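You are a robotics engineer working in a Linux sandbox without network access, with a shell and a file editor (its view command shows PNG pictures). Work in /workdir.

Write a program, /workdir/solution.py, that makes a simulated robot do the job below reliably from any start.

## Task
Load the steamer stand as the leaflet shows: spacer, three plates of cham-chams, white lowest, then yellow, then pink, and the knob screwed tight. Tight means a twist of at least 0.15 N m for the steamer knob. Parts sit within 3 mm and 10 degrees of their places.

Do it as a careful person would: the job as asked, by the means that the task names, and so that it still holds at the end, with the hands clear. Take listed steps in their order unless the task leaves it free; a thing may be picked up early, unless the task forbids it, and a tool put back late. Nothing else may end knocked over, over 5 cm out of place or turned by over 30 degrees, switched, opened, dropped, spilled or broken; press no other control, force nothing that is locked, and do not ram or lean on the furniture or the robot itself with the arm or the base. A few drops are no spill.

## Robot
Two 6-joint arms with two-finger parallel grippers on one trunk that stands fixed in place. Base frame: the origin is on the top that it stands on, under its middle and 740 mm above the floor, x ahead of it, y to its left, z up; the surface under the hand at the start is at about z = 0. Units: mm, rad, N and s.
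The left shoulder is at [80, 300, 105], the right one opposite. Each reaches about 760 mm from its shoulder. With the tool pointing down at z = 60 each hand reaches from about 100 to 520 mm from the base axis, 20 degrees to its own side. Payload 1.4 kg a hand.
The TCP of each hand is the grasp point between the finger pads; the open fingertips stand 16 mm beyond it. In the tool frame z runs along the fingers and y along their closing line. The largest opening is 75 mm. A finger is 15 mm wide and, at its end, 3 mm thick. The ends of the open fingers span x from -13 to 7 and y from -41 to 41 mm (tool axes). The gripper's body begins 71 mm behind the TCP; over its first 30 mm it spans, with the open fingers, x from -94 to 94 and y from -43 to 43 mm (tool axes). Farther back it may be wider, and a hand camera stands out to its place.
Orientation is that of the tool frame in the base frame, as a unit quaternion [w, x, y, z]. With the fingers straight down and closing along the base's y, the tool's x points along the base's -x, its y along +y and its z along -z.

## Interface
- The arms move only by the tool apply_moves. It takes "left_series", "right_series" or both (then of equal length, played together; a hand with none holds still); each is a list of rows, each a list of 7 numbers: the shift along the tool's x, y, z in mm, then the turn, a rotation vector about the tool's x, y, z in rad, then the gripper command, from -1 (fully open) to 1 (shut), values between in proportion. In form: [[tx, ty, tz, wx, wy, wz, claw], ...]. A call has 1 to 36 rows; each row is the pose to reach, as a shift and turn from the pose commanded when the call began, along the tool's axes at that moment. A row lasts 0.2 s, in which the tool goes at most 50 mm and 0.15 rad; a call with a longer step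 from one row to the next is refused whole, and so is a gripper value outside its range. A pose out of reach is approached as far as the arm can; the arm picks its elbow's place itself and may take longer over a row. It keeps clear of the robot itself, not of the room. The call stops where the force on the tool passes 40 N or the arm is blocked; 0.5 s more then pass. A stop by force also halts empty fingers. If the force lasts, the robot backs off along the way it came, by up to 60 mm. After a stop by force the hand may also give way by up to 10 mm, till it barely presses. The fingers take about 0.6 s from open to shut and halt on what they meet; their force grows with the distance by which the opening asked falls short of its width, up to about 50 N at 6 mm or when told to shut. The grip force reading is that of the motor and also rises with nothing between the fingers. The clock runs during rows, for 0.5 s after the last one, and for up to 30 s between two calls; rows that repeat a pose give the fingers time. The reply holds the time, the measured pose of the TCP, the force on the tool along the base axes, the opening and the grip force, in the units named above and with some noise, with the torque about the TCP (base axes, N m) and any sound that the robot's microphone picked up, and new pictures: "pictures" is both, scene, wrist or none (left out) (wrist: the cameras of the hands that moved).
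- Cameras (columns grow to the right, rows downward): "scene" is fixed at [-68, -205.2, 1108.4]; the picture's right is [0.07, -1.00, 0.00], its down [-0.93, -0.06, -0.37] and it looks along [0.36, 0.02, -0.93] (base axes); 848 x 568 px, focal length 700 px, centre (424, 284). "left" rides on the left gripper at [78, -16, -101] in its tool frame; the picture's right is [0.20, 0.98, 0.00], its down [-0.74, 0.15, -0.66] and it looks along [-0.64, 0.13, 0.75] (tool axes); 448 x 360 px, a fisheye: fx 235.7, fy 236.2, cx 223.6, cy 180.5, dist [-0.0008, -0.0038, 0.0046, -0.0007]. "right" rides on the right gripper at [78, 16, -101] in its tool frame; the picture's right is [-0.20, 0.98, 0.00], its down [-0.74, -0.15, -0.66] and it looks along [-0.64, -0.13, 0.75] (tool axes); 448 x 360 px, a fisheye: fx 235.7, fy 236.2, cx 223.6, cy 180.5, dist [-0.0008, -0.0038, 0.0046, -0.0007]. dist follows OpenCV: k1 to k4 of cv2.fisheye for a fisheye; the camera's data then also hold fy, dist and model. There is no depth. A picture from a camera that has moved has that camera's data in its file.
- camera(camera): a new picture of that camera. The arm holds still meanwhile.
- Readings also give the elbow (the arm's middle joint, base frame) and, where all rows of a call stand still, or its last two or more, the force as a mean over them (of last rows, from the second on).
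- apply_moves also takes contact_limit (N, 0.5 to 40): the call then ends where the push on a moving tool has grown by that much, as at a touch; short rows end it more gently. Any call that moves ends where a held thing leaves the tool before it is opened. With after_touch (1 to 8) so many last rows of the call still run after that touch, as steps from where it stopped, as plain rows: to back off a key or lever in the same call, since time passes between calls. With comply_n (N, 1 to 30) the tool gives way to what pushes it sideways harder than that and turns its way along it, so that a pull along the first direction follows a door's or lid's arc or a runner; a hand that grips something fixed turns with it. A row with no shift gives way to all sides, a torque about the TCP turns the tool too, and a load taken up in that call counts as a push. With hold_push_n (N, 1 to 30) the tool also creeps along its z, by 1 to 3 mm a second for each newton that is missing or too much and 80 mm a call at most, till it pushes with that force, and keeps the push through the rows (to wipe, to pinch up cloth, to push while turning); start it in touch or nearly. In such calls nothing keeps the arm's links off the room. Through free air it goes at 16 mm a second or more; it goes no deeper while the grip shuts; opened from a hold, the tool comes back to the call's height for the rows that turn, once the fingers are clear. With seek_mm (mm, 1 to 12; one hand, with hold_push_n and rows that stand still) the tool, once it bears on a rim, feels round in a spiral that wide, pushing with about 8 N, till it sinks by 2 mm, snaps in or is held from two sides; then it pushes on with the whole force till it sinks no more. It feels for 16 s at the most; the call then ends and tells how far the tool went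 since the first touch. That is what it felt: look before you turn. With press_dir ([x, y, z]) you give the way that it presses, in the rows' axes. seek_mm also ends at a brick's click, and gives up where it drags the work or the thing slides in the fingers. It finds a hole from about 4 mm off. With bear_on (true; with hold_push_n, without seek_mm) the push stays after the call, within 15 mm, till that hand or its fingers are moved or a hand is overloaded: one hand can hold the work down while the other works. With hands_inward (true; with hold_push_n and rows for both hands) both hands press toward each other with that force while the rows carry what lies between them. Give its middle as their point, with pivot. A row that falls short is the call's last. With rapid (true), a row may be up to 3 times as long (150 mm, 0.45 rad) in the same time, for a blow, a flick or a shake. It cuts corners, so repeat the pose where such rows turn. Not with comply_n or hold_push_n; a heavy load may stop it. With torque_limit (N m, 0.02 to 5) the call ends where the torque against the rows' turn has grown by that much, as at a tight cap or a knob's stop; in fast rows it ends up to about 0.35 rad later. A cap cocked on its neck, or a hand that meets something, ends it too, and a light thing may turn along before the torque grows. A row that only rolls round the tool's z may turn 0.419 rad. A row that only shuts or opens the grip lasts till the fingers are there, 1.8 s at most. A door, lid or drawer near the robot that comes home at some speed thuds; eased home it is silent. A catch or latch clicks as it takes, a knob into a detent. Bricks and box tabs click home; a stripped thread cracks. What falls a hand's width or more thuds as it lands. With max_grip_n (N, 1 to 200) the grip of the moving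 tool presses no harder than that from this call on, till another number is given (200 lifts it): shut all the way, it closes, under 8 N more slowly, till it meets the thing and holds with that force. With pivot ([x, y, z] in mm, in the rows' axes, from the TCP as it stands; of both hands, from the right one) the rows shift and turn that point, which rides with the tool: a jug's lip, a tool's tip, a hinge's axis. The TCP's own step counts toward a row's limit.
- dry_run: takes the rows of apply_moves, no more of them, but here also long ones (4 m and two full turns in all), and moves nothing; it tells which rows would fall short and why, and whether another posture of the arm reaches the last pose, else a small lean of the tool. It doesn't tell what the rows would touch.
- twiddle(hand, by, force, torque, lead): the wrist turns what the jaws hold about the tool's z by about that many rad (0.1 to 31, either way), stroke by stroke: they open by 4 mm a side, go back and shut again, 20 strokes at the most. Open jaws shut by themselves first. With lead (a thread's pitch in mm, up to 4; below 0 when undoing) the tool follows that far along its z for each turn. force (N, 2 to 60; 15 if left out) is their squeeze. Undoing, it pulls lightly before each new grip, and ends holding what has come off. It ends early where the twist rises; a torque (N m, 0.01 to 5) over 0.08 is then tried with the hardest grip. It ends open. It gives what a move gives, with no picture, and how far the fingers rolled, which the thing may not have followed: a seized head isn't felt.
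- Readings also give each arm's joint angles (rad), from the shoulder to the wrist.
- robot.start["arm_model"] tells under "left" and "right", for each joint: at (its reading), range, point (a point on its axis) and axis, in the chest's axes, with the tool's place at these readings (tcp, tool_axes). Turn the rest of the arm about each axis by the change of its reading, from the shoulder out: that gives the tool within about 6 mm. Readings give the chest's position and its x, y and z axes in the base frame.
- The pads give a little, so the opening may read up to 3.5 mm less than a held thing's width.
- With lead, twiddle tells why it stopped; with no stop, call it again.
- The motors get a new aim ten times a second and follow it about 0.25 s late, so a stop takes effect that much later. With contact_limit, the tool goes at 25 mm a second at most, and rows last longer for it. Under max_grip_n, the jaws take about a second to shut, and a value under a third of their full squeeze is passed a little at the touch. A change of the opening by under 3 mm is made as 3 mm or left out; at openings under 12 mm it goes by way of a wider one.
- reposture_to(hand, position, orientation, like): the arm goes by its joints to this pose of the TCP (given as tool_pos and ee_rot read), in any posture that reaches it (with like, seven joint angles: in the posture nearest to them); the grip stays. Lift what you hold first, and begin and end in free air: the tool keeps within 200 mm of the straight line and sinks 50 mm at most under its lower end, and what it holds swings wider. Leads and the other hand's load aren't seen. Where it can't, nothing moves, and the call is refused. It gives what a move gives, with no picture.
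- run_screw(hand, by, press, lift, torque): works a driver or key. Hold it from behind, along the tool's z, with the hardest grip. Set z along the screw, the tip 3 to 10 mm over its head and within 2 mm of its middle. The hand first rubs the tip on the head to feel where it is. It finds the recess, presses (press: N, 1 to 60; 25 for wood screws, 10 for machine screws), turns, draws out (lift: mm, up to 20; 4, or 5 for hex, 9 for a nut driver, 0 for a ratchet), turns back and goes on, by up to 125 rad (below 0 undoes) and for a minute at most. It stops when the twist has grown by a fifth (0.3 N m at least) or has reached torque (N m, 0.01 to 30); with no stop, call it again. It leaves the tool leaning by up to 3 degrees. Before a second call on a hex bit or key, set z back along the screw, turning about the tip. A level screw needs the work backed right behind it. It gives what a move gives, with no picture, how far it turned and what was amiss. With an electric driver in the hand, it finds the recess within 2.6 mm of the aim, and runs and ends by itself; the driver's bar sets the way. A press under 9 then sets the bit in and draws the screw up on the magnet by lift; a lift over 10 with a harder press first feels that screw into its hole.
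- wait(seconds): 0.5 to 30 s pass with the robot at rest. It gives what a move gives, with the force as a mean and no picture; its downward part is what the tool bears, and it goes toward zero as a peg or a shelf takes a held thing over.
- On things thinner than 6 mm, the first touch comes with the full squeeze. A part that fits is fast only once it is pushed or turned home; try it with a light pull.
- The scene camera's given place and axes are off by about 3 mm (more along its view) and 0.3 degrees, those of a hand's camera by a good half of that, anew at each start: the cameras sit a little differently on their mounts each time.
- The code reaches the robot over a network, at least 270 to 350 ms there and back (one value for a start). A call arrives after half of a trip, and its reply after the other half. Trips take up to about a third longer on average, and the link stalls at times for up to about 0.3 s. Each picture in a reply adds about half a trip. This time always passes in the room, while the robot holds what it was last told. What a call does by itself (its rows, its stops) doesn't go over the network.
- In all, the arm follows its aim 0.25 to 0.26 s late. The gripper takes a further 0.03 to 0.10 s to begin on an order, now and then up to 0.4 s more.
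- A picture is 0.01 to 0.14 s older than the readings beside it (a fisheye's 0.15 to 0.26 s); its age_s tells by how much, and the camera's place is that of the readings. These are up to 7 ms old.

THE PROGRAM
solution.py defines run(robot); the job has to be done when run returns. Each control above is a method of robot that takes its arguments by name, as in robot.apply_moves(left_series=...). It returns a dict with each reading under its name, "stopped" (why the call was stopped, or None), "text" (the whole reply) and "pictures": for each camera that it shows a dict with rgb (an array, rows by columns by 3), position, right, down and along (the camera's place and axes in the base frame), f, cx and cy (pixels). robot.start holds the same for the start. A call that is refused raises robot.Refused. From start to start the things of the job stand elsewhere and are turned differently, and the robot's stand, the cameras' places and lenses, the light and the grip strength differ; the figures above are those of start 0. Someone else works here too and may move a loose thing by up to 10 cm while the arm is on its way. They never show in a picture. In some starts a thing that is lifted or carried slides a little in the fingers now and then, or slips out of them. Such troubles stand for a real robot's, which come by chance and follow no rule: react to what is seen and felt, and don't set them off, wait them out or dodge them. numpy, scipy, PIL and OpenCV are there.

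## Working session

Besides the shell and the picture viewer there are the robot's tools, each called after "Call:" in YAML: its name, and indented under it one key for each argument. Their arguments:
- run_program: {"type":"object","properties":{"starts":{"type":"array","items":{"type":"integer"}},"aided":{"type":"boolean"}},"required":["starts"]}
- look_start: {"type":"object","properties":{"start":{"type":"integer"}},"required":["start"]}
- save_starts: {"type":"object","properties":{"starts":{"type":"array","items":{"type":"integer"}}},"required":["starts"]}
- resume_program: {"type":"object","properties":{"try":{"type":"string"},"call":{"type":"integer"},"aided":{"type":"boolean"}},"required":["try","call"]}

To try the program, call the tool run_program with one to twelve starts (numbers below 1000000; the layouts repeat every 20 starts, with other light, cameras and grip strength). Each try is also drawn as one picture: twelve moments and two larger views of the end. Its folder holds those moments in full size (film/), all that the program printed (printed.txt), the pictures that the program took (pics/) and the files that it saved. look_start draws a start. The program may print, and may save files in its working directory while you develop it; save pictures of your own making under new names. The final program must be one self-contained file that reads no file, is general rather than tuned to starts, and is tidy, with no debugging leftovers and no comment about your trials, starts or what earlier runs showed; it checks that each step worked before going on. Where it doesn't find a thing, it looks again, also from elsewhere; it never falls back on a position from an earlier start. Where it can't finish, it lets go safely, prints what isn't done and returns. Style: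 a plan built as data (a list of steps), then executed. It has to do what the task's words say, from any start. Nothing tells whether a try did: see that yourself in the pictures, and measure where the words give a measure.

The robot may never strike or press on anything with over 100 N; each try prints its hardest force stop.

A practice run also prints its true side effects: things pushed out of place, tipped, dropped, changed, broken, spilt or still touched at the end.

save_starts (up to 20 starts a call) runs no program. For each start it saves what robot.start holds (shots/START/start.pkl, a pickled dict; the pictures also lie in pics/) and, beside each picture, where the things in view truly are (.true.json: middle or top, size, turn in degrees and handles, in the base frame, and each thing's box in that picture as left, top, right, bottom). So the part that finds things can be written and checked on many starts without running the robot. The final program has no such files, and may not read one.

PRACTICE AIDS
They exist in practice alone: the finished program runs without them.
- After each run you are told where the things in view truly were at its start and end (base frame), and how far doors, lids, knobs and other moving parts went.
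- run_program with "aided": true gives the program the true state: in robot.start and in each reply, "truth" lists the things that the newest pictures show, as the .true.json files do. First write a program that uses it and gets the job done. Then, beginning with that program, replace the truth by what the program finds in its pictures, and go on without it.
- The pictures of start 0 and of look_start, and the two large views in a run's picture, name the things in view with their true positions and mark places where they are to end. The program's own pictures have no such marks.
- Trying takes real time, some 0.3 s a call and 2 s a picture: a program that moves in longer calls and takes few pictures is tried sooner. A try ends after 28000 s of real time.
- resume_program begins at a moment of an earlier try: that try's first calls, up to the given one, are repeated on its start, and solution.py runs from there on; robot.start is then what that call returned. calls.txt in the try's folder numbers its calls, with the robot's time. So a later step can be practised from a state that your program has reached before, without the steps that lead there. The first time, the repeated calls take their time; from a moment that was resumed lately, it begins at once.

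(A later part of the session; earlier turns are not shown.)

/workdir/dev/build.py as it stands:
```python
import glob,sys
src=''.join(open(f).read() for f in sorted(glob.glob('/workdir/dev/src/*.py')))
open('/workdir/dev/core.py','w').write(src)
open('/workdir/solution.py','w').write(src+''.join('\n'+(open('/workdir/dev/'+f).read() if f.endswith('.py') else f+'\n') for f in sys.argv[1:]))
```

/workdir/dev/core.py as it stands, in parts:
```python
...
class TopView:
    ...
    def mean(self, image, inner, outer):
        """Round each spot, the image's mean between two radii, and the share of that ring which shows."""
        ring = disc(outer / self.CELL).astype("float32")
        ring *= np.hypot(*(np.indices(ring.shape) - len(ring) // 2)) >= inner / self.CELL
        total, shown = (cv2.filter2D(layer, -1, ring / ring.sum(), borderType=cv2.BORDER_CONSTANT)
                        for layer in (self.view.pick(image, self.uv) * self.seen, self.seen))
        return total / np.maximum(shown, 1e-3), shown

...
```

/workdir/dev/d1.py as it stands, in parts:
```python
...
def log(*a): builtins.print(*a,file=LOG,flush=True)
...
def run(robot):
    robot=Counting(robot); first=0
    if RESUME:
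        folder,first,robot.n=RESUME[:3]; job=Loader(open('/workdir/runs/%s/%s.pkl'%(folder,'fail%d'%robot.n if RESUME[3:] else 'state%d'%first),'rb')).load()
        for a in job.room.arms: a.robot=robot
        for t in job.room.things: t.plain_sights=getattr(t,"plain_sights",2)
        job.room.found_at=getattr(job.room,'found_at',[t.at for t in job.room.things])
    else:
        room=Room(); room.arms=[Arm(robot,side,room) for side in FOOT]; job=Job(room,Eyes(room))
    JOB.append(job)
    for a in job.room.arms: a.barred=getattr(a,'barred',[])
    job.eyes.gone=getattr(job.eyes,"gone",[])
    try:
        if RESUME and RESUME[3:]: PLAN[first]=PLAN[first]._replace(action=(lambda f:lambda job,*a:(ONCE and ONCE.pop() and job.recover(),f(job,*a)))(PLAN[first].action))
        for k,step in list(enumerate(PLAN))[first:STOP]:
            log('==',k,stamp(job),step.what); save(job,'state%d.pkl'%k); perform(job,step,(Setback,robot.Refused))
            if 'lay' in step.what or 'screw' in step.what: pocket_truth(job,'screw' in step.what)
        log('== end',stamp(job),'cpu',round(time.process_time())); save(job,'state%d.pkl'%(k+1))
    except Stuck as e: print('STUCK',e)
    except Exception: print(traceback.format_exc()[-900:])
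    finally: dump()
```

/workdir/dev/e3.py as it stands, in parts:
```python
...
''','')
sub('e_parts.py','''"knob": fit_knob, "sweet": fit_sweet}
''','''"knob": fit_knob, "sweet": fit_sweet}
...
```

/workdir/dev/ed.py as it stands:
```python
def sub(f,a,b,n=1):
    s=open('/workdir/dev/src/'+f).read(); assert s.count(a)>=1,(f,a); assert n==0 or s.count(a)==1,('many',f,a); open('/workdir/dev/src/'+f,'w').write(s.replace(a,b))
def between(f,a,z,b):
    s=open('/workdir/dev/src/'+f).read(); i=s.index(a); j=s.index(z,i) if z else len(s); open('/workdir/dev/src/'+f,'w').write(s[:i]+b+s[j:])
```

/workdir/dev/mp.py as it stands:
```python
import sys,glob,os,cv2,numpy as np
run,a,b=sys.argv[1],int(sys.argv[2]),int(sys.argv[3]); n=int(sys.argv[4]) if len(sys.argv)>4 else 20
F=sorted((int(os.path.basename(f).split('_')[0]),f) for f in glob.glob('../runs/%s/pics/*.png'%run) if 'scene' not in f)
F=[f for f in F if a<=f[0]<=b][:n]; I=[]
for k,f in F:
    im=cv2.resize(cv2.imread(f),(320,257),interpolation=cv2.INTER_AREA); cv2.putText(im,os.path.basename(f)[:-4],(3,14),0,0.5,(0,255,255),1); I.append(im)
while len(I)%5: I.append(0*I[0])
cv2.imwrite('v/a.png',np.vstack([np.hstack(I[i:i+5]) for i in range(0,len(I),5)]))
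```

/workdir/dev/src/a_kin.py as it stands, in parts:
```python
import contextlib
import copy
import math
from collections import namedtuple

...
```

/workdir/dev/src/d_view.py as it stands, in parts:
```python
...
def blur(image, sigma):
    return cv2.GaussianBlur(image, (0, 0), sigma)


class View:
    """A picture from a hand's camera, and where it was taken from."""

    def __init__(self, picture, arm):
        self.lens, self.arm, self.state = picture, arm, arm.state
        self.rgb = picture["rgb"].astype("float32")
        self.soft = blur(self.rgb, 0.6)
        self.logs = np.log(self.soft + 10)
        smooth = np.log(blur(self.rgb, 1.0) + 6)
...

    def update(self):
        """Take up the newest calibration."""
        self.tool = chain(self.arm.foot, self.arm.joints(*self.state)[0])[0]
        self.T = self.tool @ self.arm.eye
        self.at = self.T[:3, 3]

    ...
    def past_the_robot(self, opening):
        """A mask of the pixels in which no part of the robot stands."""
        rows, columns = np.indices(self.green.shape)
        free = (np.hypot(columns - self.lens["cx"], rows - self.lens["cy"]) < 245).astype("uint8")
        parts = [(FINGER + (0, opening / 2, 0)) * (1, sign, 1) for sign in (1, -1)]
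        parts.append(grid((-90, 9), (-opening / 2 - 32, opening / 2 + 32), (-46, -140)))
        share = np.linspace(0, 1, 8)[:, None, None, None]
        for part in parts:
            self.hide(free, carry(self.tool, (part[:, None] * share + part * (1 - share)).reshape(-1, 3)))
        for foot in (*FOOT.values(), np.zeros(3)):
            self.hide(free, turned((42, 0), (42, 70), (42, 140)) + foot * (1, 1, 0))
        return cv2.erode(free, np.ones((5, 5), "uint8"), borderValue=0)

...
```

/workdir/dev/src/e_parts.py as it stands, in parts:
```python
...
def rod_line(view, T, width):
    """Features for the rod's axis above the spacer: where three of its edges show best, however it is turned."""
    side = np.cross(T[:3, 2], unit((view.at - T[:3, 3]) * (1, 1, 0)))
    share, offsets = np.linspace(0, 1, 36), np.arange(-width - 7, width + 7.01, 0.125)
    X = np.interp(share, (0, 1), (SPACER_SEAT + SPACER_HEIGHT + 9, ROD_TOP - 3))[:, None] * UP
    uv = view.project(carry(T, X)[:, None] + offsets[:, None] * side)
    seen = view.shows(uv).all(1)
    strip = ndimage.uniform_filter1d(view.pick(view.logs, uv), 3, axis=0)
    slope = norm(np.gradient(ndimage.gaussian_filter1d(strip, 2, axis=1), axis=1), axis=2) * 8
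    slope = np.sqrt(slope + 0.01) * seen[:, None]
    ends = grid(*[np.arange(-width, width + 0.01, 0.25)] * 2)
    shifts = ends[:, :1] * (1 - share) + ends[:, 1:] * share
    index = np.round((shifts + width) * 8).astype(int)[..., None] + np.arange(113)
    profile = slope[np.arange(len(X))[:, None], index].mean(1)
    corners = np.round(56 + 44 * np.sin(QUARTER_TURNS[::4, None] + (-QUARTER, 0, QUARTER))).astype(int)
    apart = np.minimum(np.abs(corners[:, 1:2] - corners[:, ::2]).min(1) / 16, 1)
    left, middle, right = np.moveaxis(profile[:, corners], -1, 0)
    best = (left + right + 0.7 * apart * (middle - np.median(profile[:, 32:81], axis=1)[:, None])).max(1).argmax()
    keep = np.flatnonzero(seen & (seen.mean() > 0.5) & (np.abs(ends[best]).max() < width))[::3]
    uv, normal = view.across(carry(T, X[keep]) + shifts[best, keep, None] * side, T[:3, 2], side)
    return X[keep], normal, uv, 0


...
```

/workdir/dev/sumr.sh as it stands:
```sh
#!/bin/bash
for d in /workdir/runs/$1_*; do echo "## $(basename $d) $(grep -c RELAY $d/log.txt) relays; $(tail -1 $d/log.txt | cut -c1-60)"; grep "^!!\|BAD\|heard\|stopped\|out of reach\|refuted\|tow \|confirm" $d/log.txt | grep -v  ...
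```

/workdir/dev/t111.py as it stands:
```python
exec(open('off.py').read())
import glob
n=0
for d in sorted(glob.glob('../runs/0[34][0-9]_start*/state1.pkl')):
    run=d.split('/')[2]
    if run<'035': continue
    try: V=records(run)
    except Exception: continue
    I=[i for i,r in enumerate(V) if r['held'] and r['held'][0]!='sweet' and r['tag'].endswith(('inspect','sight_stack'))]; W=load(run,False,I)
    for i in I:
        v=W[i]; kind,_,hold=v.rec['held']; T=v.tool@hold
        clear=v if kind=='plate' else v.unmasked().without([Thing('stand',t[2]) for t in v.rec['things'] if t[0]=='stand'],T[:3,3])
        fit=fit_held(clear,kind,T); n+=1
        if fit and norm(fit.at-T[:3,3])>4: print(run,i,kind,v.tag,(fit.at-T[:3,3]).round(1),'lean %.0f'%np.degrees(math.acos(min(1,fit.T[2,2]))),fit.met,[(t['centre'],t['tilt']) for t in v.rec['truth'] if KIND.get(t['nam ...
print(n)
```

```bash
cd /workdir/runs; for d in 050_*; do echo $d $(stat -c %y $d/state0.pkl | cut -c12-19) $(stat -c %y $d/log.txt | cut -c12-19); done; for d in 048_* 041_*; do echo $d $(stat -c %y $d/pics/000_left.png | cut -c12-19) $(stat -c %y $d/printed.txt | cut -c12-19); done; dmesg 2>/dev/null | tail -5; cat 050_start103/printed.txt | tail -3; cd ../dev; ./sumr.sh 050 | grep -v confirm
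```

```text
050_start103 20:17:58 20:31:20
050_start104 20:18:06 20:30:23
050_start105 20:18:07 21:08:57
050_start106 20:18:13 21:22:09
050_start107 20:17:58 21:08:57
050_start108 20:18:07 20:30:20
050_start109 20:18:13 20:30:27
050_start110 20:17:58 20:30:25
050_start111 20:17:57 21:08:59
050_start112 20:18:06 21:08:57
048_start100 00:00:00 18:44:04
048_start101 00:00:00 18:43:47
048_start102 00:00:00 19:51:28
041_start80 00:00:00 16:42:27
041_start81 00:00:00 16:32:24
041_start82 00:00:00 16:40:45
041_start87 00:00:00 16:32:24
041_start88 00:00:00 16:32:38
041_start92 00:00:00 16:48:37
041_start96 00:00:00 16:44:28
041_start99 00:00:00 16:46:31
## 050_start103 2 relays; [409 v89 t936] take left pink cham-cham at [ 359. -137.   22
## 050_start104 3 relays; [378 v79 t902] take right yellow cham-cham askew at [ 466. -
   [3] right hand out of reach, approached as far as the arm can: row 6 (row 6: joint 4 at its end (1 is at the shoulder); short by 10.0 mm and 0.052 rad)
   [72] stopped in row 5 (right hand): the held thing left the tool; the commanded pose is now the measured one
!! [73 v23 t238] put the spacer on the stand: the right hand was held up
   [211] stopped in row 6 (right hand): the held thing left the tool; the commanded pose is now the measured one
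!! [212 v50 t554] lay the white cham-chams in it: the right hand was held up
## 050_start105 5 relays;    v80 put [ 337.8 -102.8   22. ] [ -1.  -4. -20.   0.] TRUE
!! [126 v36 t327] clear the space round the stand: the hand cannot get down to the pink cham-cham
## 050_start106 4 relays; == end [739 v150 t1813] cpu 252
## 050_start107 4 relays;    v88 in hand [ 0.   0.1  0.5 -0.  -1.2 -0.4] 24.8 est [467
## 050_start108 2 relays;    down [-0.1 -0.3  0.1]
   [68] left hand out of reach, approached as far as the arm can: row 4 (row 4: the arm would meet the robot's body; short by 6.0 mm and 0.0 rad)
!! [69 v24 t216] put the spacer on the stand: the left hand was held up
## 050_start109 4 relays; [374 v77 t897] take left yellow cham-cham at [237.  91.  10.
!! [351 v73 t838] lay the yellow cham-chams in it: the yellow cham-cham is not where it was
## 050_start110 2 relays;    v86 in hand [ 0.3  0.3  0.2 -0.1  0.1 -0. ] 17.7 est [217
   [287] stopped in row 7 (left hand): the held thing left the tool; the commanded pose is now the measured one
!! [288 v64 t714] lay the yellow cham-chams in it: the left arm was held up on its way
## 050_start111 4 relays; [398 v80 t937] take right yellow cham-cham at [ 462. -207.  
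!! [66 v26 t195] put the spacer on the stand: the spacer is not where it was
## 050_start112 3 relays;    v76 in hand [-0.2  0.1  0.1  0.6 -0.5  0.1] 24.2 est [330
```

```bash
cd /workdir/dev; grep -n "\.rgb\b" src/*.py; python3 - <<'E'
exec(open('ed.py').read())
between('d_view.py','class View:','    def update(self):','''@functools.lru_cache(maxsize=2)
def layers_of(view):
    """The images in which features are sought. They are large, so only those of the latest pictures are kept."""
    rgb = view.lens["rgb"].astype("float32")
    soft, smooth, bright = blur(rgb, 0.6), np.log(blur(rgb, 1.0) + 6), np.log(rgb.mean(2) + 8)
    logs = np.log(soft + 10)
    green = smooth[..., 1] - np.maximum(smooth[..., 0], (smooth[..., 0] + smooth[..., 2]) / 2)
    greens = green[(view.free > 0) & (green > 0.22)]
    return {"soft": soft, "logs": logs, "green": green, "tints": np.dstack([logs[..., 1], 2 * green]),
            "table": np.clip((green - 0.42 * (np.median(greens) if greens.size else 0.4)) / 0.1 + 0.5, 0, 1),
            "warm": np.where(soft[..., 0] < 248, logs @ np.float32([3, -1, -2]), -1.2),
            "specks": blur(bright, 1.8) - blur(bright, 0.8), "rough": np.hypot(*np.gradient(blur(bright, 0.8)))}


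def layer(name):
    return property(lambda view: layers_of(view.whole)[name])


class View:
    """A picture from a hand's camera, and where it was taken from."""

    soft, logs, green, tints = map(layer, ("soft", "logs", "green", "tints"))
    table, warm, specks, rough = map(layer, ("table", "warm", "specks", "rough"))

    def __init__(self, picture, arm):
        self.lens, self.arm, self.state, self.whole, self.seen = picture, arm, arm.state, self, {}
        self.update()
        self.free = self.past_the_robot(arm.opening)

''')
sub('d_view.py','np.indices(self.green.shape)','np.indices(self.lens["rgb"].shape[:2])')
sub('a_kin.py','import copy\n','import copy\nimport functools\n')
sub('e_parts.py','profile = slope[np.arange(len(X))[:, None], index].mean(1)','profile = sum(row[start[:, None] + np.arange(113)] for row, start in zip(slope, index.T)) / len(X)')
sub('e_parts.py','index = np.round((shifts + width) * 8).astype(int)[..., None] + np.arange(113)','index = np.round((shifts + width) * 8).astype(int)')
E
sed -i "s/'cpu',round(time.process_time()))/'cpu',round(time.process_time()),'MB',__import__('resource').getrusage(0).ru_maxrss>>10)/" d1.py
python3 build.py; python3 t117.py | tail -5; python3 t111.py | tail -4; grep -n "left the tool" -B3 -A14 ../runs/050_start104/log.txt | cut -c1-170 | head -50
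```

```text
src/d_view.py:18:        self.rgb = picture["rgb"].astype("float32")
src/d_view.py:19:        self.soft = blur(self.rgb, 0.6)
src/d_view.py:21:        smooth = np.log(blur(self.rgb, 1.0) + 6)
src/d_view.py:25:        bright = np.log(self.rgb.mean(2) + 8)
records 150 171 MB; peak 171
22 views 179 MB; peak 179
{'tool': (dtype('float64'), 0), 'T': (dtype('float64'), 0), 'at': (dtype('float64'), 0), 'free': (dtype('uint8'), 161)}
chart 212 MB; peak 212
fits 224 MB; peak 224
041_start82 24 spacer g/sight_stack [ -0.4  -1.7 -15.3] lean 13 {'top': 21, 'bore': 20, 'side': 15} [([270.0, 20.0, 130.0], 13)] [267.  17. 119.]
041_start82 25 spacer g/sight_stack [ -0.8   2.  -15.5] lean 2 {'top': 22, 'bore': 20, 'side': 17} [([383.0, 15.0, 83.0], 3)] [383.  15.  71.]
041_start82 26 spacer g/inspect [ -0.7  -1.5 -13.5] lean 5 {'top': 19, 'bore': 20, 'side': 12} [([347.0, 70.0, 184.0], 7)] [342.  67. 175.]
227
4-== 1 [62 v22 t214] put the spacer on the stand
5-[62 v22 t214] take right spacer at [ 242. -138.    0.]  h3 t40 b0 -> [ 383. -111.  150.] h-16 t40 b0 w18 cost 2.8
6-   down [ 0.4 -0.1 -0.1]
7:   [72] stopped in row 5 (right hand): the held thing left the tool; the commanded pose is now the measured one
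8-!! [73 v23 t238] put the spacer on the stand: the right hand was held up
9-[80 v24 t248] confirm spacer [ 243. -139.   -0.]
10-[82 v25 t252] take right spacer at [ 243. -139.   -0.]  h-17 t40 b0 -> [ 383. -110.  150.] h-9 t40 b0 w18 cost 2.8
11-   down [ 0.4 -0.  -0.3]
12-   opening 17.8 27.6
13-   v26 in hand [-0.6 -0.5 -1.6  0.2  0.1 -1.5] 17.8 est [ 243. -139.   46.] TRUE [ 246. -135.   44.] y-88 t0
14-[94 v29 t281] stack [ 383.3 -110.3   -0.6] y-1 TRUE [ 387. -105.    0.] y-88 t0
15-   v29 in hand [0. 0. 0. 0. 0. 0.] 17.8 est [ 382. -111.  189.] TRUE [ 386. -105.  187.] y-91 t0
16-   height 157.3 yaw -1
17-   height 140.4 yaw -1
18-   height 88.7 yaw -1
19-[110 v32 t317] stack [ 383.1 -110.3   -0. ] y-1 TRUE [ 387. -104.    0.] y-88 t0
20-== 2 [110 v32 t317] clear the space round the stand
21-== 3 [110 v32 t317] put plate 1 on the stand
--
48-   v48 put [ 227.6 -230.4   10. ] [ 25.  -7.  -4. -17.] TRUE [ 232. -227.   10.] y-58 t0
49-[202 v49 t536] take right white cham-cham at [ 228. -230.   10.] [  0. -32. -29. -42.] h100 t16 b-8 -> [ 429. -104.   49.] h-21 t16 b-8 w24 cost 0.6
50-   down [ 0.3 -0.1  0.5]
51:   [211] stopped in row 6 (right hand): the held thing left the tool; the commanded pose is now the measured one
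52-!! [212 v50 t554] lay the white cham-chams in it: the right hand was held up
53-[219 v51 t564] confirm white cham-cham [ 225. -231.   10.]
54-[224 v53 t583] take right white cham-cham at [ 226. -231.   10.] [  0. -18. -20. -37.] h-82 t16 b-8 -> [ 429. -104.   49.] h-21 t16 b-8 w24 cost 0.6
55-   down [0.1 0.2 0.1]
56-   opening 24.0 6.7
57-   v54 in hand [-0.  -0.1 -0.4 -1.  -0.5  0.7] 24.0 est [427. -96.  96.] TRUE [431. -90.  96.] y8 t0
58-   down [-0.5  0.2 -0.3]
59-[243 v56 t621] take right white cham-cham askew at [ 338. -519.   12.] [0. 0. 0. 0.] h63 t-0 b8 -> [ 416. -468.   22.] h-35 t-0 b8 w24 cost 4.9 RELAY
60-   down [-0.1  0.5 -1.5]
61-   opening 23.8 7.3
62-   v57 in hand [ 1.1 -0.5  1.4 -3.9 -1.8 -0.4] 23.8 est [ 411. -470.   66.] TRUE [ 416. -464.   64.] y-59 t1
63-   down [-0.3 -0.4  0.1]
64-   v58 put [ 416. -468.   22.] [ 25.  -2.  -6. -19.] TRUE [ 422. -462.   22.] y-59 t0
65-[267 v59 t665] take right white cham-cham at [ 416. -468.   22.] [  0. -27. -31. -44.] h-35 t40 b0 -> [ 338. -116.   49.] h-26 t40 b0 w24 cost 1.2
```

```bash
cd /workdir/dev; grep -n "cannot get down" -B8 -A12 ../runs/050_start105/log.txt | cut -c1-200; python3 mp.py 050_start105 105 150 10
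```

```text
14-[96 v32 t267] take right white cham-cham askew at [406. -46.  11.] [0. 0. 0. 0.] h-28 t16 b-8 -> [ 338. -182.   22.] h-68 t16 b-8 w24 cost 1.1 RELAY
15-   down [-0.3 -0.5 -3.9]
16-   opening 23.5 7.5
17-   v33 in hand [ 0.1 -0.   0.2 -0.7 -0.4  0.5] 23.5 est [ 342. -179.   64.] TRUE [ 342. -178.   61.] y-44 t1
18-   down [0.3 0.3 0.6]
19-   v34 put [ 337.9 -183.6   22. ] [ 25. -20.  -5. -20.] TRUE [ 337. -181.   22.] y-43 t0
20-[116 v35 t307] take right pink cham-cham askew at [310. -44.  11.] [0. 0. 0. 0.] h-7 t-0 b0 -> [234. -26.  10.] h62 t-0 b0 w24 cost 0.6 RELAY
21-   down [ 0.8  0.2 -5.9]
22:!! [126 v36 t327] clear the space round the stand: the hand cannot get down to the pink cham-cham
23-[130 v36 t332] take left pink cham-cham askew at [310. -44.  11.] [0. 0. 0. 0.] h-87 t16 b0 -> [234. -26.  10.] h-103 t16 b0 w24 cost 0.5 RELAY
24-   down [ 0.5 -0.3 -1.7]
25-   opening 23.8 6.0
26-   v37 in hand [ 0.3  0.1  0.1  0.8  1.1 -0.4] 23.8 est [233. -24.  60.] TRUE [231. -23.  60.] y15 t0
27-   down [-0.   0.6 -0.9]
28-   v38 put [233.9 -26.1  10. ] [ 25. -14.  -9. -14.] TRUE [233. -25.  10.] y15 t0
29-== 3 [157 v39 t386] put plate 1 on the stand
30-[162 v41 t406] stack [359.2  67.6  -0. ] y4 TRUE [359.  69.   0.] y-86 t0
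31-[162 v41 t406] take left plate at [453. 275.   0.]  h5 t45 b0 -> [359.  67. 150.] h41 t45 b0 w18 cost 1.4
32-   down [ 0.  -0.   0.9]
33-   opening 17.7 53.8
34-   v42 in hand [ 0.3  0.4  0.5 -8.6  0.1 -8.9] 17.7 est [450. 276.  42.] TRUE [451. 277.  43.] y-89 t1
```

View /workdir/dev/v/a.png

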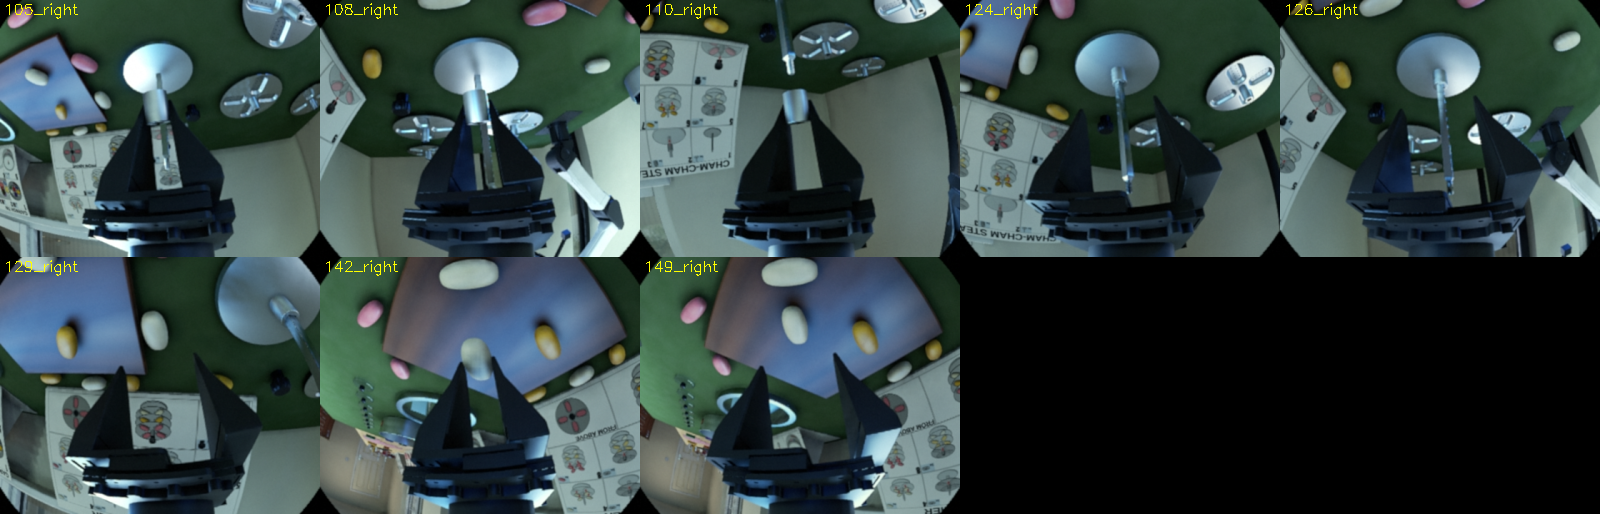

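```bash
cd /workdir/dev; python3 build.py dbg.py d1.py "ATTEMPTS=8"
```

```text
(no output)
```

Call:
run_program:
  starts: [123,124,125,127,128,129,130,131]
  aided: true

```text
start 123: the program ran to its end; ended at 1657 s after 692 calls; force stops 0; side effects: none; picture: runs/051_start123/film.png
truly, at the start (base frame, mm): steamer stand middle [406.0, 89.0, 84.0], turned -91.0 degrees; spacer sleeve middle [348.0, -40.0, 12.0], turned 124.0 degrees; steamer plate middle [330.0, 280.0, 20.0], turned -86.0 degrees; white cham-cham middle [269.0, -16.0, 10.0], turned -64.0 degrees; white cham-cham middle [194.0, -185.0, 10.0], turned -60.0 degrees; white cham-cham middle [429.0, -77.0, 22.0], turned 52.0 degrees; white cham-cham middle [407.0, -331.0, 12.0], turned -87.0 degrees; steamer plate middle [356.0, 497.0, 20.0], turned 50.0 degrees; yellow cham-cham middle [503.0, -77.0, 10.0], turned -32.0 degrees; yellow cham-cham middle [283.0, -217.0, 22.0], turned 93.0 degrees; yellow cham-cham middle [193.0, -28.0, 10.0], turned 177.0 degrees; yellow cham-cham middle [151.0, -97.0, 10.0], turned 55.0 degrees; steamer plate middle [613.0, 262.0, 20.0], turned 103.0 degrees; pink cham-cham middle [359.0, -138.0, 22.0], turned 85.0 degrees; pink cham-cham middle [347.0, -200.0, 22.0], turned 153.0 degrees; pink cham-cham middle [497.0, -172.0, 17.0], turned 6.0 degrees
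truly, at the end (base frame, mm): steamer stand middle [411.0, 93.0, 84.0], turned -128.0 degrees; steamer plate middle [411.0, 94.0, 55.0], turned -128.0 degrees; white cham-cham middle [382.0, 58.0, 50.0], turned -128.0 degrees; white cham-cham middle [374.0, 121.0, 48.0], turned 143.0 degrees; white cham-cham middle [446.0, 65.0, 48.0], turned 141.0 degrees; steamer plate middle [411.0, 93.0, 135.0], turned 51.0 degrees; yellow cham-cham middle [381.0, 58.0, 89.0], turned 53.0 degrees; yellow cham-cham middle [448.0, 65.0, 88.0], turned 141.0 degrees; yellow cham-cham middle [374.0, 123.0, 88.0], turned 142.0 degrees; steamer plate middle [411.0, 93.0, 95.0], turned 52.0 degrees; pink cham-cham middle [383.0, 58.0, 129.0], turned 52.0 degrees; pink cham-cham middle [448.0, 65.0, 128.0], turned 142.0 degrees; pink cham-cham middle [440.0, 130.0, 127.0], turned 51.0 degrees; pink cham-cham middle [375.0, 123.0, 128.0], turned 142.0 degrees; steamer knob middle [411.0, 93.0, 171.0], turned -47.0 degrees; pot lid middle [208.0, -465.0, 10.0], turned 90.0 degrees

start 124: the program ran to its end; ended at 1757 s after 726 calls; force stops 0; side effects: none; picture: runs/051_start124/film.png
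truly, at the start (base frame, mm): steamer stand middle [387.0, -105.0, 84.0], turned -88.0 degrees; spacer sleeve middle [247.0, -133.0, 12.0], turned -148.0 degrees; steamer plate middle [238.0, 97.0, 20.0], turned -163.0 degrees; white cham-cham middle [286.0, -73.0, 10.0], turned -71.0 degrees; white cham-cham middle [344.0, -514.0, 10.0], turned 26.0 degrees; white cham-cham middle [190.0, -378.0, 10.0], turned 94.0 degrees; white cham-cham middle [228.0, -275.0, 14.0], turned 143.0 degrees; steamer plate middle [368.0, 337.0, 20.0], turned -101.0 degrees; yellow cham-cham middle [207.0, -448.0, 10.0], turned -164.0 degrees; yellow cham-cham middle [346.0, -437.0, 22.0], turned 4.0 degrees; yellow cham-cham middle [473.0, -530.0, 10.0], turned -141.0 degrees; yellow cham-cham middle [494.0, -160.0, 10.0], turned -108.0 degrees; steamer plate middle [606.0, 69.0, 20.0], turned 115.0 degrees; pink cham-cham middle [447.0, -223.0, 10.0], turned -18.0 degrees; pink cham-cham middle [303.0, -245.0, 12.0], turned -141.0 degrees; pink cham-cham middle [374.0, -352.0, 22.0], turned 11.0 degrees
truly, at the end (base frame, mm): steamer stand middle [386.0, -98.0, 84.0], turned -123.0 degrees; steamer plate middle [386.0, -98.0, 55.0], turned 149.0 degrees; white cham-cham middle [409.0, -58.0, 47.0], turned -121.0 degrees; white cham-cham middle [346.0, -74.0, 48.0], turned 150.0 degrees; white cham-cham middle [363.0, -139.0, 49.0], turned 59.0 degrees; steamer plate middle [386.0, -98.0, 135.0], turned -121.0 degrees; yellow cham-cham middle [412.0, -59.0, 88.0], turned 52.0 degrees; yellow cham-cham middle [358.0, -135.0, 89.0], turned -126.0 degrees; yellow cham-cham middle [348.0, -68.0, 88.0], turned 143.0 degrees; steamer plate middle [386.0, -98.0, 95.0], turned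 53.0 degrees; pink cham-cham middle [363.0, -137.0, 129.0], turned -121.0 degrees; pink cham-cham middle [426.0, -122.0, 128.0], turned 149.0 degrees; pink cham-cham middle [346.0, -74.0, 128.0], turned -31.0 degrees; pink cham-cham middle [409.0, -60.0, 128.0], turned 59.0 degrees; steamer knob middle [386.0, -98.0, 171.0], turned -37.0 degrees; dough board middle [363.0, -380.0, 6.0], turned -90.0 degrees
lay the white cham-chams in it: the right hand was held up

start 125: the program ran to its end; ended at 1717 s after 713 calls; force stops 0; side effects: none; picture: runs/051_start125/film.png
truly, at the start (base frame, mm): steamer stand middle [359.0, 69.0, 84.0], turned -86.0 degrees; spacer sleeve middle [338.0, 192.0, 12.0], turned -127.0 degrees; steamer plate middle [229.0, 271.0, 20.0], turned -91.0 degrees; white cham-cham middle [406.0, -46.0, 10.0], turned 8.0 degrees; white cham-cham middle [171.0, 13.0, 10.0], turned 32.0 degrees; white cham-cham middle [300.0, -134.0, 22.0], turned -139.0 degrees; white cham-cham middle [510.0, -155.0, 10.0], turned 104.0 degrees; steamer plate middle [471.0, 510.0, 20.0], turned 52.0 degrees; yellow cham-cham middle [406.0, -145.0, 22.0], turned -19.0 degrees; yellow cham-cham middle [495.0, -241.0, 10.0], turned 93.0 degrees; yellow cham-cham middle [496.0, 38.0, 10.0], turned -105.0 degrees; yellow cham-cham middle [502.0, -89.0, 12.0], turned -12.0 degrees; steamer plate middle [453.0, 276.0, 20.0], turned -89.0 degrees; pink cham-cham middle [310.0, -44.0, 10.0], turned 39.0 degrees; pink cham-cham middle [220.0, -236.0, 10.0], turned 62.0 degrees; pink cham-cham middle [195.0, -105.0, 10.0], turned -90.0 degrees
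truly, at the end (base frame, mm): steamer stand middle [370.0, 67.0, 84.0], turned -131.0 degrees; steamer plate middle [370.0, 67.0, 95.0], turned -132.0 degrees; white cham-cham middle [341.0, 33.0, 50.0], turned -132.0 degrees; white cham-cham middle [406.0, 36.0, 48.0], turned -43.0 degrees; steamer plate middle [370.0, 67.0, 135.0], turned 48.0 degrees; yellow cham-cham middle [339.0, 33.0, 90.0], turned 49.0 degrees; yellow cham-cham middle [336.0, 97.0, 88.0], turned 139.0 degrees; yellow cham-cham middle [404.0, 36.0, 88.0], turned 138.0 degrees; steamer plate middle [371.0, 66.0, 55.0], turned 138.0 degrees; pink cham-cham middle [401.0, 102.0, 127.0], turned 48.0 degrees; pink cham-cham middle [336.0, 98.0, 128.0], turned 138.0 degrees; pink cham-cham middle [405.0, 37.0, 128.0], turned -42.0 degrees; pink cham-cham middle [339.0, 34.0, 129.0], turned 49.0 degrees; steamer knob middle [371.0, 67.0, 171.0], turned -46.0 degrees; pot lid middle [208.0, -465.0, 10.0], turned 90.0 degrees; dough board middle [363.0, -180.0, 6.0], turned -90.0 degrees

start 127: the program ran to its end; ended at 1103 s after 484 calls; force stops 0; side effects: none; picture: runs/051_start127/film.png
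truly, at the start (base frame, mm): steamer stand middle [423.0, -16.0, 84.0], turned 177.0 degrees; spacer sleeve middle [308.0, -104.0, 12.0], turned -92.0 degrees; steamer plate middle [199.0, 148.0, 20.0], turned -2.0 degrees; white cham-cham middle [351.0, -167.0, 22.0], turned -115.0 degrees; white cham-cham middle [515.0, -254.0, 10.0], turned -93.0 degrees; white cham-cham middle [268.0, -415.0, 12.0], turned -20.0 degrees; white cham-cham middle [455.0, -396.0, 22.0], turned -103.0 degrees; steamer plate middle [446.0, 416.0, 20.0], turned -126.0 degrees; yellow cham-cham middle [420.0, -200.0, 22.0], turned -34.0 degrees; yellow cham-cham middle [229.0, -201.0, 10.0], turned 102.0 degrees; yellow cham-cham middle [157.0, -42.0, 10.0], turned -22.0 degrees; yellow cham-cham middle [288.0, 18.0, 10.0], turned 114.0 degrees; steamer plate middle [509.0, 177.0, 20.0], turned -14.0 degrees; pink cham-cham middle [216.0, -400.0, 10.0], turned 42.0 degrees; pink cham-cham middle [259.0, -126.0, 10.0], turned 96.0 degrees; pink cham-cham middle [229.0, -325.0, 10.0], turned -89.0 degrees
truly, at the end (base frame, mm): steamer stand middle [423.0, -16.0, 84.0], turned 178.0 degrees; spacer sleeve middle [423.0, -17.0, 23.0], turned -93.0 degrees; steamer plate middle [423.0, -16.0, 55.0], turned 1.0 degrees; white cham-cham middle [376.0, -16.0, 49.0], turned 2.0 degrees; white cham-cham middle [424.0, -62.0, 48.0], turned -89.0 degrees; white cham-cham middle [469.0, -15.0, 47.0], turned -178.0 degrees; white cham-cham middle [422.0, 30.0, 48.0], turned -89.0 degrees; steamer plate middle [446.0, 416.0, 20.0], turned -126.0 degrees; yellow cham-cham middle [425.0, -63.0, 88.0], turned 93.0 degrees; yellow cham-cham middle [229.0, -201.0, 10.0], turned 102.0 degrees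; yellow cham-cham middle [378.0, -18.0, 89.0], turned -176.0 degrees; yellow cham-cham middle [421.0, 31.0, 88.0], turned 92.0 degrees; steamer plate middle [423.0, -16.0, 95.0], turned 3.0 degrees; pink cham-cham middle [216.0, -400.0, 10.0], turned 42.0 degrees; pink cham-cham middle [259.0, -131.0, 10.0], turned 135.0 degrees; pink cham-cham middle [229.0, -325.0, 10.0], turned -89.0 degrees
lay the white cham-chams in it: the white cham-cham is not where it was
lay the yellow cham-chams in it: no way to take hold of the yellow cham-cham
lay the yellow cham-chams in it: no way to take hold of the yellow cham-cham
lay the yellow cham-chams in it: no way to take hold of the yellow cham-cham
lay the yellow cham-chams in it: no way to take hold of the yellow cham-cham
lay the yellow cham-chams in it: no way to take hold of the yellow cham-cham
lay the yellow cham-chams in it: no way to take hold of the yellow cham-cham
lay the yellow cham-chams in it: no way to take hold of the yellow cham-cham
lay the yellow cham-chams in it: no way to take hold of the yellow cham-cham
STUCK too many setbacks

start 128: the program ran to its end; ended at 1717 s after 684 calls; force stops 0; side effects: none; picture: runs/051_start128/film.png
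truly, at the start (base frame, mm): steamer stand middle [359.0, 75.0, 84.0], turned -81.0 degrees; spacer sleeve middle [191.0, 132.0, 12.0], turned -96.0 degrees; steamer plate middle [239.0, 287.0, 20.0], turned 33.0 degrees; white cham-cham middle [482.0, 99.0, 10.0], turned 113.0 degrees; white cham-cham middle [385.0, -119.0, 22.0], turned -66.0 degrees; white cham-cham middle [331.0, -50.0, 12.0], turned -175.0 degrees; steamer plate middle [407.0, 499.0, 20.0], turned 3.0 degrees; yellow cham-cham middle [142.0, 1.0, 10.0], turned -24.0 degrees; yellow cham-cham middle [234.0, -148.0, 22.0], turned -21.0 degrees; yellow cham-cham middle [302.0, -294.0, 22.0], turned 178.0 degrees; yellow cham-cham middle [385.0, -44.0, 10.0], turned 86.0 degrees; steamer plate middle [610.0, 232.0, 20.0], turned -90.0 degrees; pink cham-cham middle [247.0, -343.0, 10.0], turned 5.0 degrees; pink cham-cham middle [459.0, -319.0, 10.0], turned 54.0 degrees; pink cham-cham middle [423.0, 244.0, 10.0], turned 61.0 degrees; pink cham-cham middle [243.0, 70.0, 10.0], turned 82.0 degrees
truly, at the end (base frame, mm): steamer stand middle [365.0, 78.0, 84.0], turned -117.0 degrees; steamer plate middle [364.0, 78.0, 135.0], turned -118.0 degrees; white cham-cham middle [345.0, 37.0, 50.0], turned -117.0 degrees; steamer plate middle [365.0, 78.0, 55.0], turned 153.0 degrees; yellow cham-cham middle [325.0, 97.0, 88.0], turned 154.0 degrees; yellow cham-cham middle [343.0, 37.0, 89.0], turned -117.0 degrees; yellow cham-cham middle [406.0, 57.0, 88.0], turned 153.0 degrees; steamer plate middle [364.0, 78.0, 95.0], turned 153.0 degrees; pink cham-cham middle [322.0, 100.0, 128.0], turned -28.0 degrees; pink cham-cham middle [344.0, 38.0, 129.0], turned 62.0 degrees; pink cham-cham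 middle [405.0, 55.0, 128.0], turned 153.0 degrees; pink cham-cham middle [386.0, 120.0, 128.0], turned -117.0 degrees; steamer knob middle [365.0, 78.0, 171.0], turned -125.0 degrees; dough board middle [319.0, -181.0, 6.0], turned -95.0 degrees; pot lid middle [208.0, -465.0, 10.0], turned 90.0 degrees; tin cover middle [403.0, -475.0, 18.0], turned -90.0 degrees
put the spacer on the stand: the grip on the spacer failed
put the spacer on the stand: the spacer is not where it was

start 129: the program ran to its end; ended at 1992 s after 815 calls; force stops 0; side effects: none; picture: runs/051_start129/film.png
truly, at the start (base frame, mm): steamer stand middle [354.0, 199.0, 84.0], turned -96.0 degrees; spacer sleeve middle [233.0, 229.0, 12.0], turned -114.0 degrees; steamer plate middle [299.0, 373.0, 20.0], turned -87.0 degrees; white cham-cham middle [462.0, -10.0, 22.0], turned -104.0 degrees; white cham-cham middle [223.0, 4.0, 10.0], turned -158.0 degrees; white cham-cham middle [498.0, 161.0, 10.0], turned -42.0 degrees; white cham-cham middle [312.0, -92.0, 22.0], turned -88.0 degrees; steamer plate middle [471.0, 589.0, 20.0], turned -15.0 degrees; yellow cham-cham middle [462.0, 80.0, 10.0], turned 141.0 degrees; yellow cham-cham middle [254.0, -110.0, 22.0], turned 174.0 degrees; yellow cham-cham middle [236.0, 91.0, 10.0], turned 19.0 degrees; yellow cham-cham middle [345.0, 87.0, 10.0], turned 31.0 degrees; steamer plate middle [528.0, 316.0, 20.0], turned 176.0 degrees; pink cham-cham middle [247.0, -241.0, 10.0], turned -18.0 degrees; pink cham-cham middle [486.0, -158.0, 12.0], turned 108.0 degrees; pink cham-cham middle [201.0, 160.0, 10.0], turned -90.0 degrees
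truly, at the end (base frame, mm): steamer stand middle [359.0, 202.0, 84.0], turned -130.0 degrees; steamer plate middle [359.0, 202.0, 55.0], turned 140.0 degrees; white cham-cham middle [395.0, 172.0, 48.0], turned -40.0 degrees; white cham-cham middle [329.0, 167.0, 50.0], turned -130.0 degrees; steamer plate middle [359.0, 202.0, 95.0], turned -130.0 degrees; yellow cham-cham middle [393.0, 172.0, 88.0], turned 139.0 degrees; yellow cham-cham middle [329.0, 166.0, 89.0], turned 50.0 degrees; steamer plate middle [358.0, 202.0, 135.0], turned 50.0 degrees; pink cham-cham middle [396.0, 173.0, 128.0], turned -39.0 degrees; pink cham-cham middle [388.0, 237.0, 127.0], turned 50.0 degrees; pink cham-cham middle [323.0, 231.0, 128.0], turned -40.0 degrees; pink cham-cham middle [329.0, 167.0, 129.0], turned -130.0 degrees; steamer knob middle [359.0, 202.0, 171.0], turned -112.0 degrees; pot lid middle [208.0, -365.0, 10.0], turned 90.0 degrees; tin cover middle [403.0, -375.0, 18.0], turned -90.0 degrees; pot lid middle [208.0, -535.0, 10.0], turned 90.0 degrees
lay the yellow cham-chams in it: the yellow cham-cham is not where it was

start 130: the program ran to its end; ended at 1708 s after 693 calls; force stops 0; side effects: none; picture: runs/051_start130/film.png
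truly, at the start (base frame, mm): steamer stand middle [401.0, 303.0, 84.0], turned -93.0 degrees; spacer sleeve middle [433.0, 179.0, 12.0], turned 88.0 degrees; steamer plate middle [216.0, 492.0, 20.0], turned -18.0 degrees; white cham-cham middle [505.0, 332.0, 10.0], turned -129.0 degrees; white cham-cham middle [384.0, 171.0, 10.0], turned 112.0 degrees; white cham-cham middle [195.0, 116.0, 10.0], turned 117.0 degrees; white cham-cham middle [172.0, -5.0, 10.0], turned 77.0 degrees; steamer plate middle [362.0, 719.0, 20.0], turned 121.0 degrees; yellow cham-cham middle [198.0, -107.0, 10.0], turned -66.0 degrees; yellow cham-cham middle [475.0, -67.0, 22.0], turned 92.0 degrees; yellow cham-cham middle [277.0, 350.0, 10.0], turned 88.0 degrees; yellow cham-cham middle [386.0, 54.0, 22.0], turned -173.0 degrees; steamer plate middle [592.0, 482.0, 20.0], turned 3.0 degrees; pink cham-cham middle [498.0, 134.0, 10.0], turned -157.0 degrees; pink cham-cham middle [406.0, -75.0, 22.0], turned -50.0 degrees; pink cham-cham middle [314.0, 49.0, 22.0], turned 147.0 degrees
truly, at the end (base frame, mm): steamer stand middle [404.0, 306.0, 84.0], turned -130.0 degrees; steamer plate middle [403.0, 306.0, 135.0], turned -40.0 degrees; white cham-cham middle [375.0, 271.0, 50.0], turned 50.0 degrees; white cham-cham middle [367.0, 335.0, 48.0], turned -39.0 degrees; white cham-cham middle [439.0, 276.0, 48.0], turned 140.0 degrees; steamer plate middle [403.0, 306.0, 95.0], turned 50.0 degrees; yellow cham-cham middle [438.0, 277.0, 88.0], turned -41.0 degrees; yellow cham-cham middle [373.0, 270.0, 90.0], turned 50.0 degrees; steamer plate middle [404.0, 306.0, 55.0], turned -40.0 degrees; pink cham-cham middle [374.0, 271.0, 129.0], turned 50.0 degrees; pink cham-cham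 middle [434.0, 342.0, 128.0], turned 49.0 degrees; pink cham-cham middle [438.0, 276.0, 128.0], turned 140.0 degrees; pink cham-cham middle [369.0, 335.0, 128.0], turned -40.0 degrees; steamer knob middle [404.0, 306.0, 171.0], turned 103.0 degrees; pot lid middle [208.0, -265.0, 10.0], turned 90.0 degrees; pot lid middle [208.0, -350.0, 10.0], turned 90.0 degrees
lay the yellow cham-chams in it: the left hand was held up
lay the pink cham-chams in it: the left hand was held up

start 131: the program ran to its end; ended at 1698 s after 709 calls; force stops 0; side effects: none; picture: runs/051_start131/film.png
truly, at the start (base frame, mm): steamer stand middle [378.0, 86.0, 84.0], turned -87.0 degrees; spacer sleeve middle [200.0, -17.0, 12.0], turned -117.0 degrees; steamer plate middle [273.0, 293.0, 20.0], turned -87.0 degrees; white cham-cham middle [221.0, -232.0, 10.0], turned 37.0 degrees; white cham-cham middle [267.0, 68.0, 10.0], turned 139.0 degrees; white cham-cham middle [514.0, 123.0, 10.0], turned 98.0 degrees; white cham-cham middle [473.0, -297.0, 22.0], turned -53.0 degrees; steamer plate middle [518.0, 485.0, 20.0], turned 9.0 degrees; yellow cham-cham middle [462.0, -209.0, 22.0], turned -132.0 degrees; yellow cham-cham middle [321.0, -24.0, 10.0], turned -118.0 degrees; yellow cham-cham middle [186.0, 96.0, 10.0], turned 54.0 degrees; yellow cham-cham middle [141.0, -12.0, 10.0], turned 140.0 degrees; steamer plate middle [528.0, 250.0, 20.0], turned -87.0 degrees; pink cham-cham middle [387.0, -328.0, 10.0], turned 168.0 degrees; pink cham-cham middle [502.0, 49.0, 10.0], turned 146.0 degrees; pink cham-cham middle [443.0, -51.0, 16.0], turned -64.0 degrees
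truly, at the end (base frame, mm): steamer stand middle [383.0, 92.0, 84.0], turned -127.0 degrees; steamer plate middle [383.0, 92.0, 55.0], turned -127.0 degrees; white cham-cham middle [420.0, 64.0, 48.0], turned 142.0 degrees; white cham-cham middle [354.0, 56.0, 50.0], turned 53.0 degrees; steamer plate middle [383.0, 92.0, 135.0], turned -37.0 degrees; yellow cham-cham middle [420.0, 64.0, 88.0], turned -38.0 degrees; yellow cham-cham middle [354.0, 55.0, 89.0], turned -126.0 degrees; steamer plate middle [383.0, 92.0, 95.0], turned -127.0 degrees; pink cham-cham middle [347.0, 121.0, 128.0], turned 143.0 degrees; pink cham-cham middle [355.0, 57.0, 129.0], turned 53.0 degrees; pink cham-cham middle [421.0, 65.0, 128.0], turned -38.0 degrees; pink cham-cham middle [411.0, 130.0, 128.0], turned -127.0 degrees; steamer knob middle [383.0, 92.0, 171.0], turned -117.0 degrees; dough board middle [363.0, -180.0, 6.0], turned -90.0 degrees; tin cover middle [403.0, -475.0, 18.0], turned -90.0 degrees
lay the white cham-chams in it: the white cham-cham is not where it was
```

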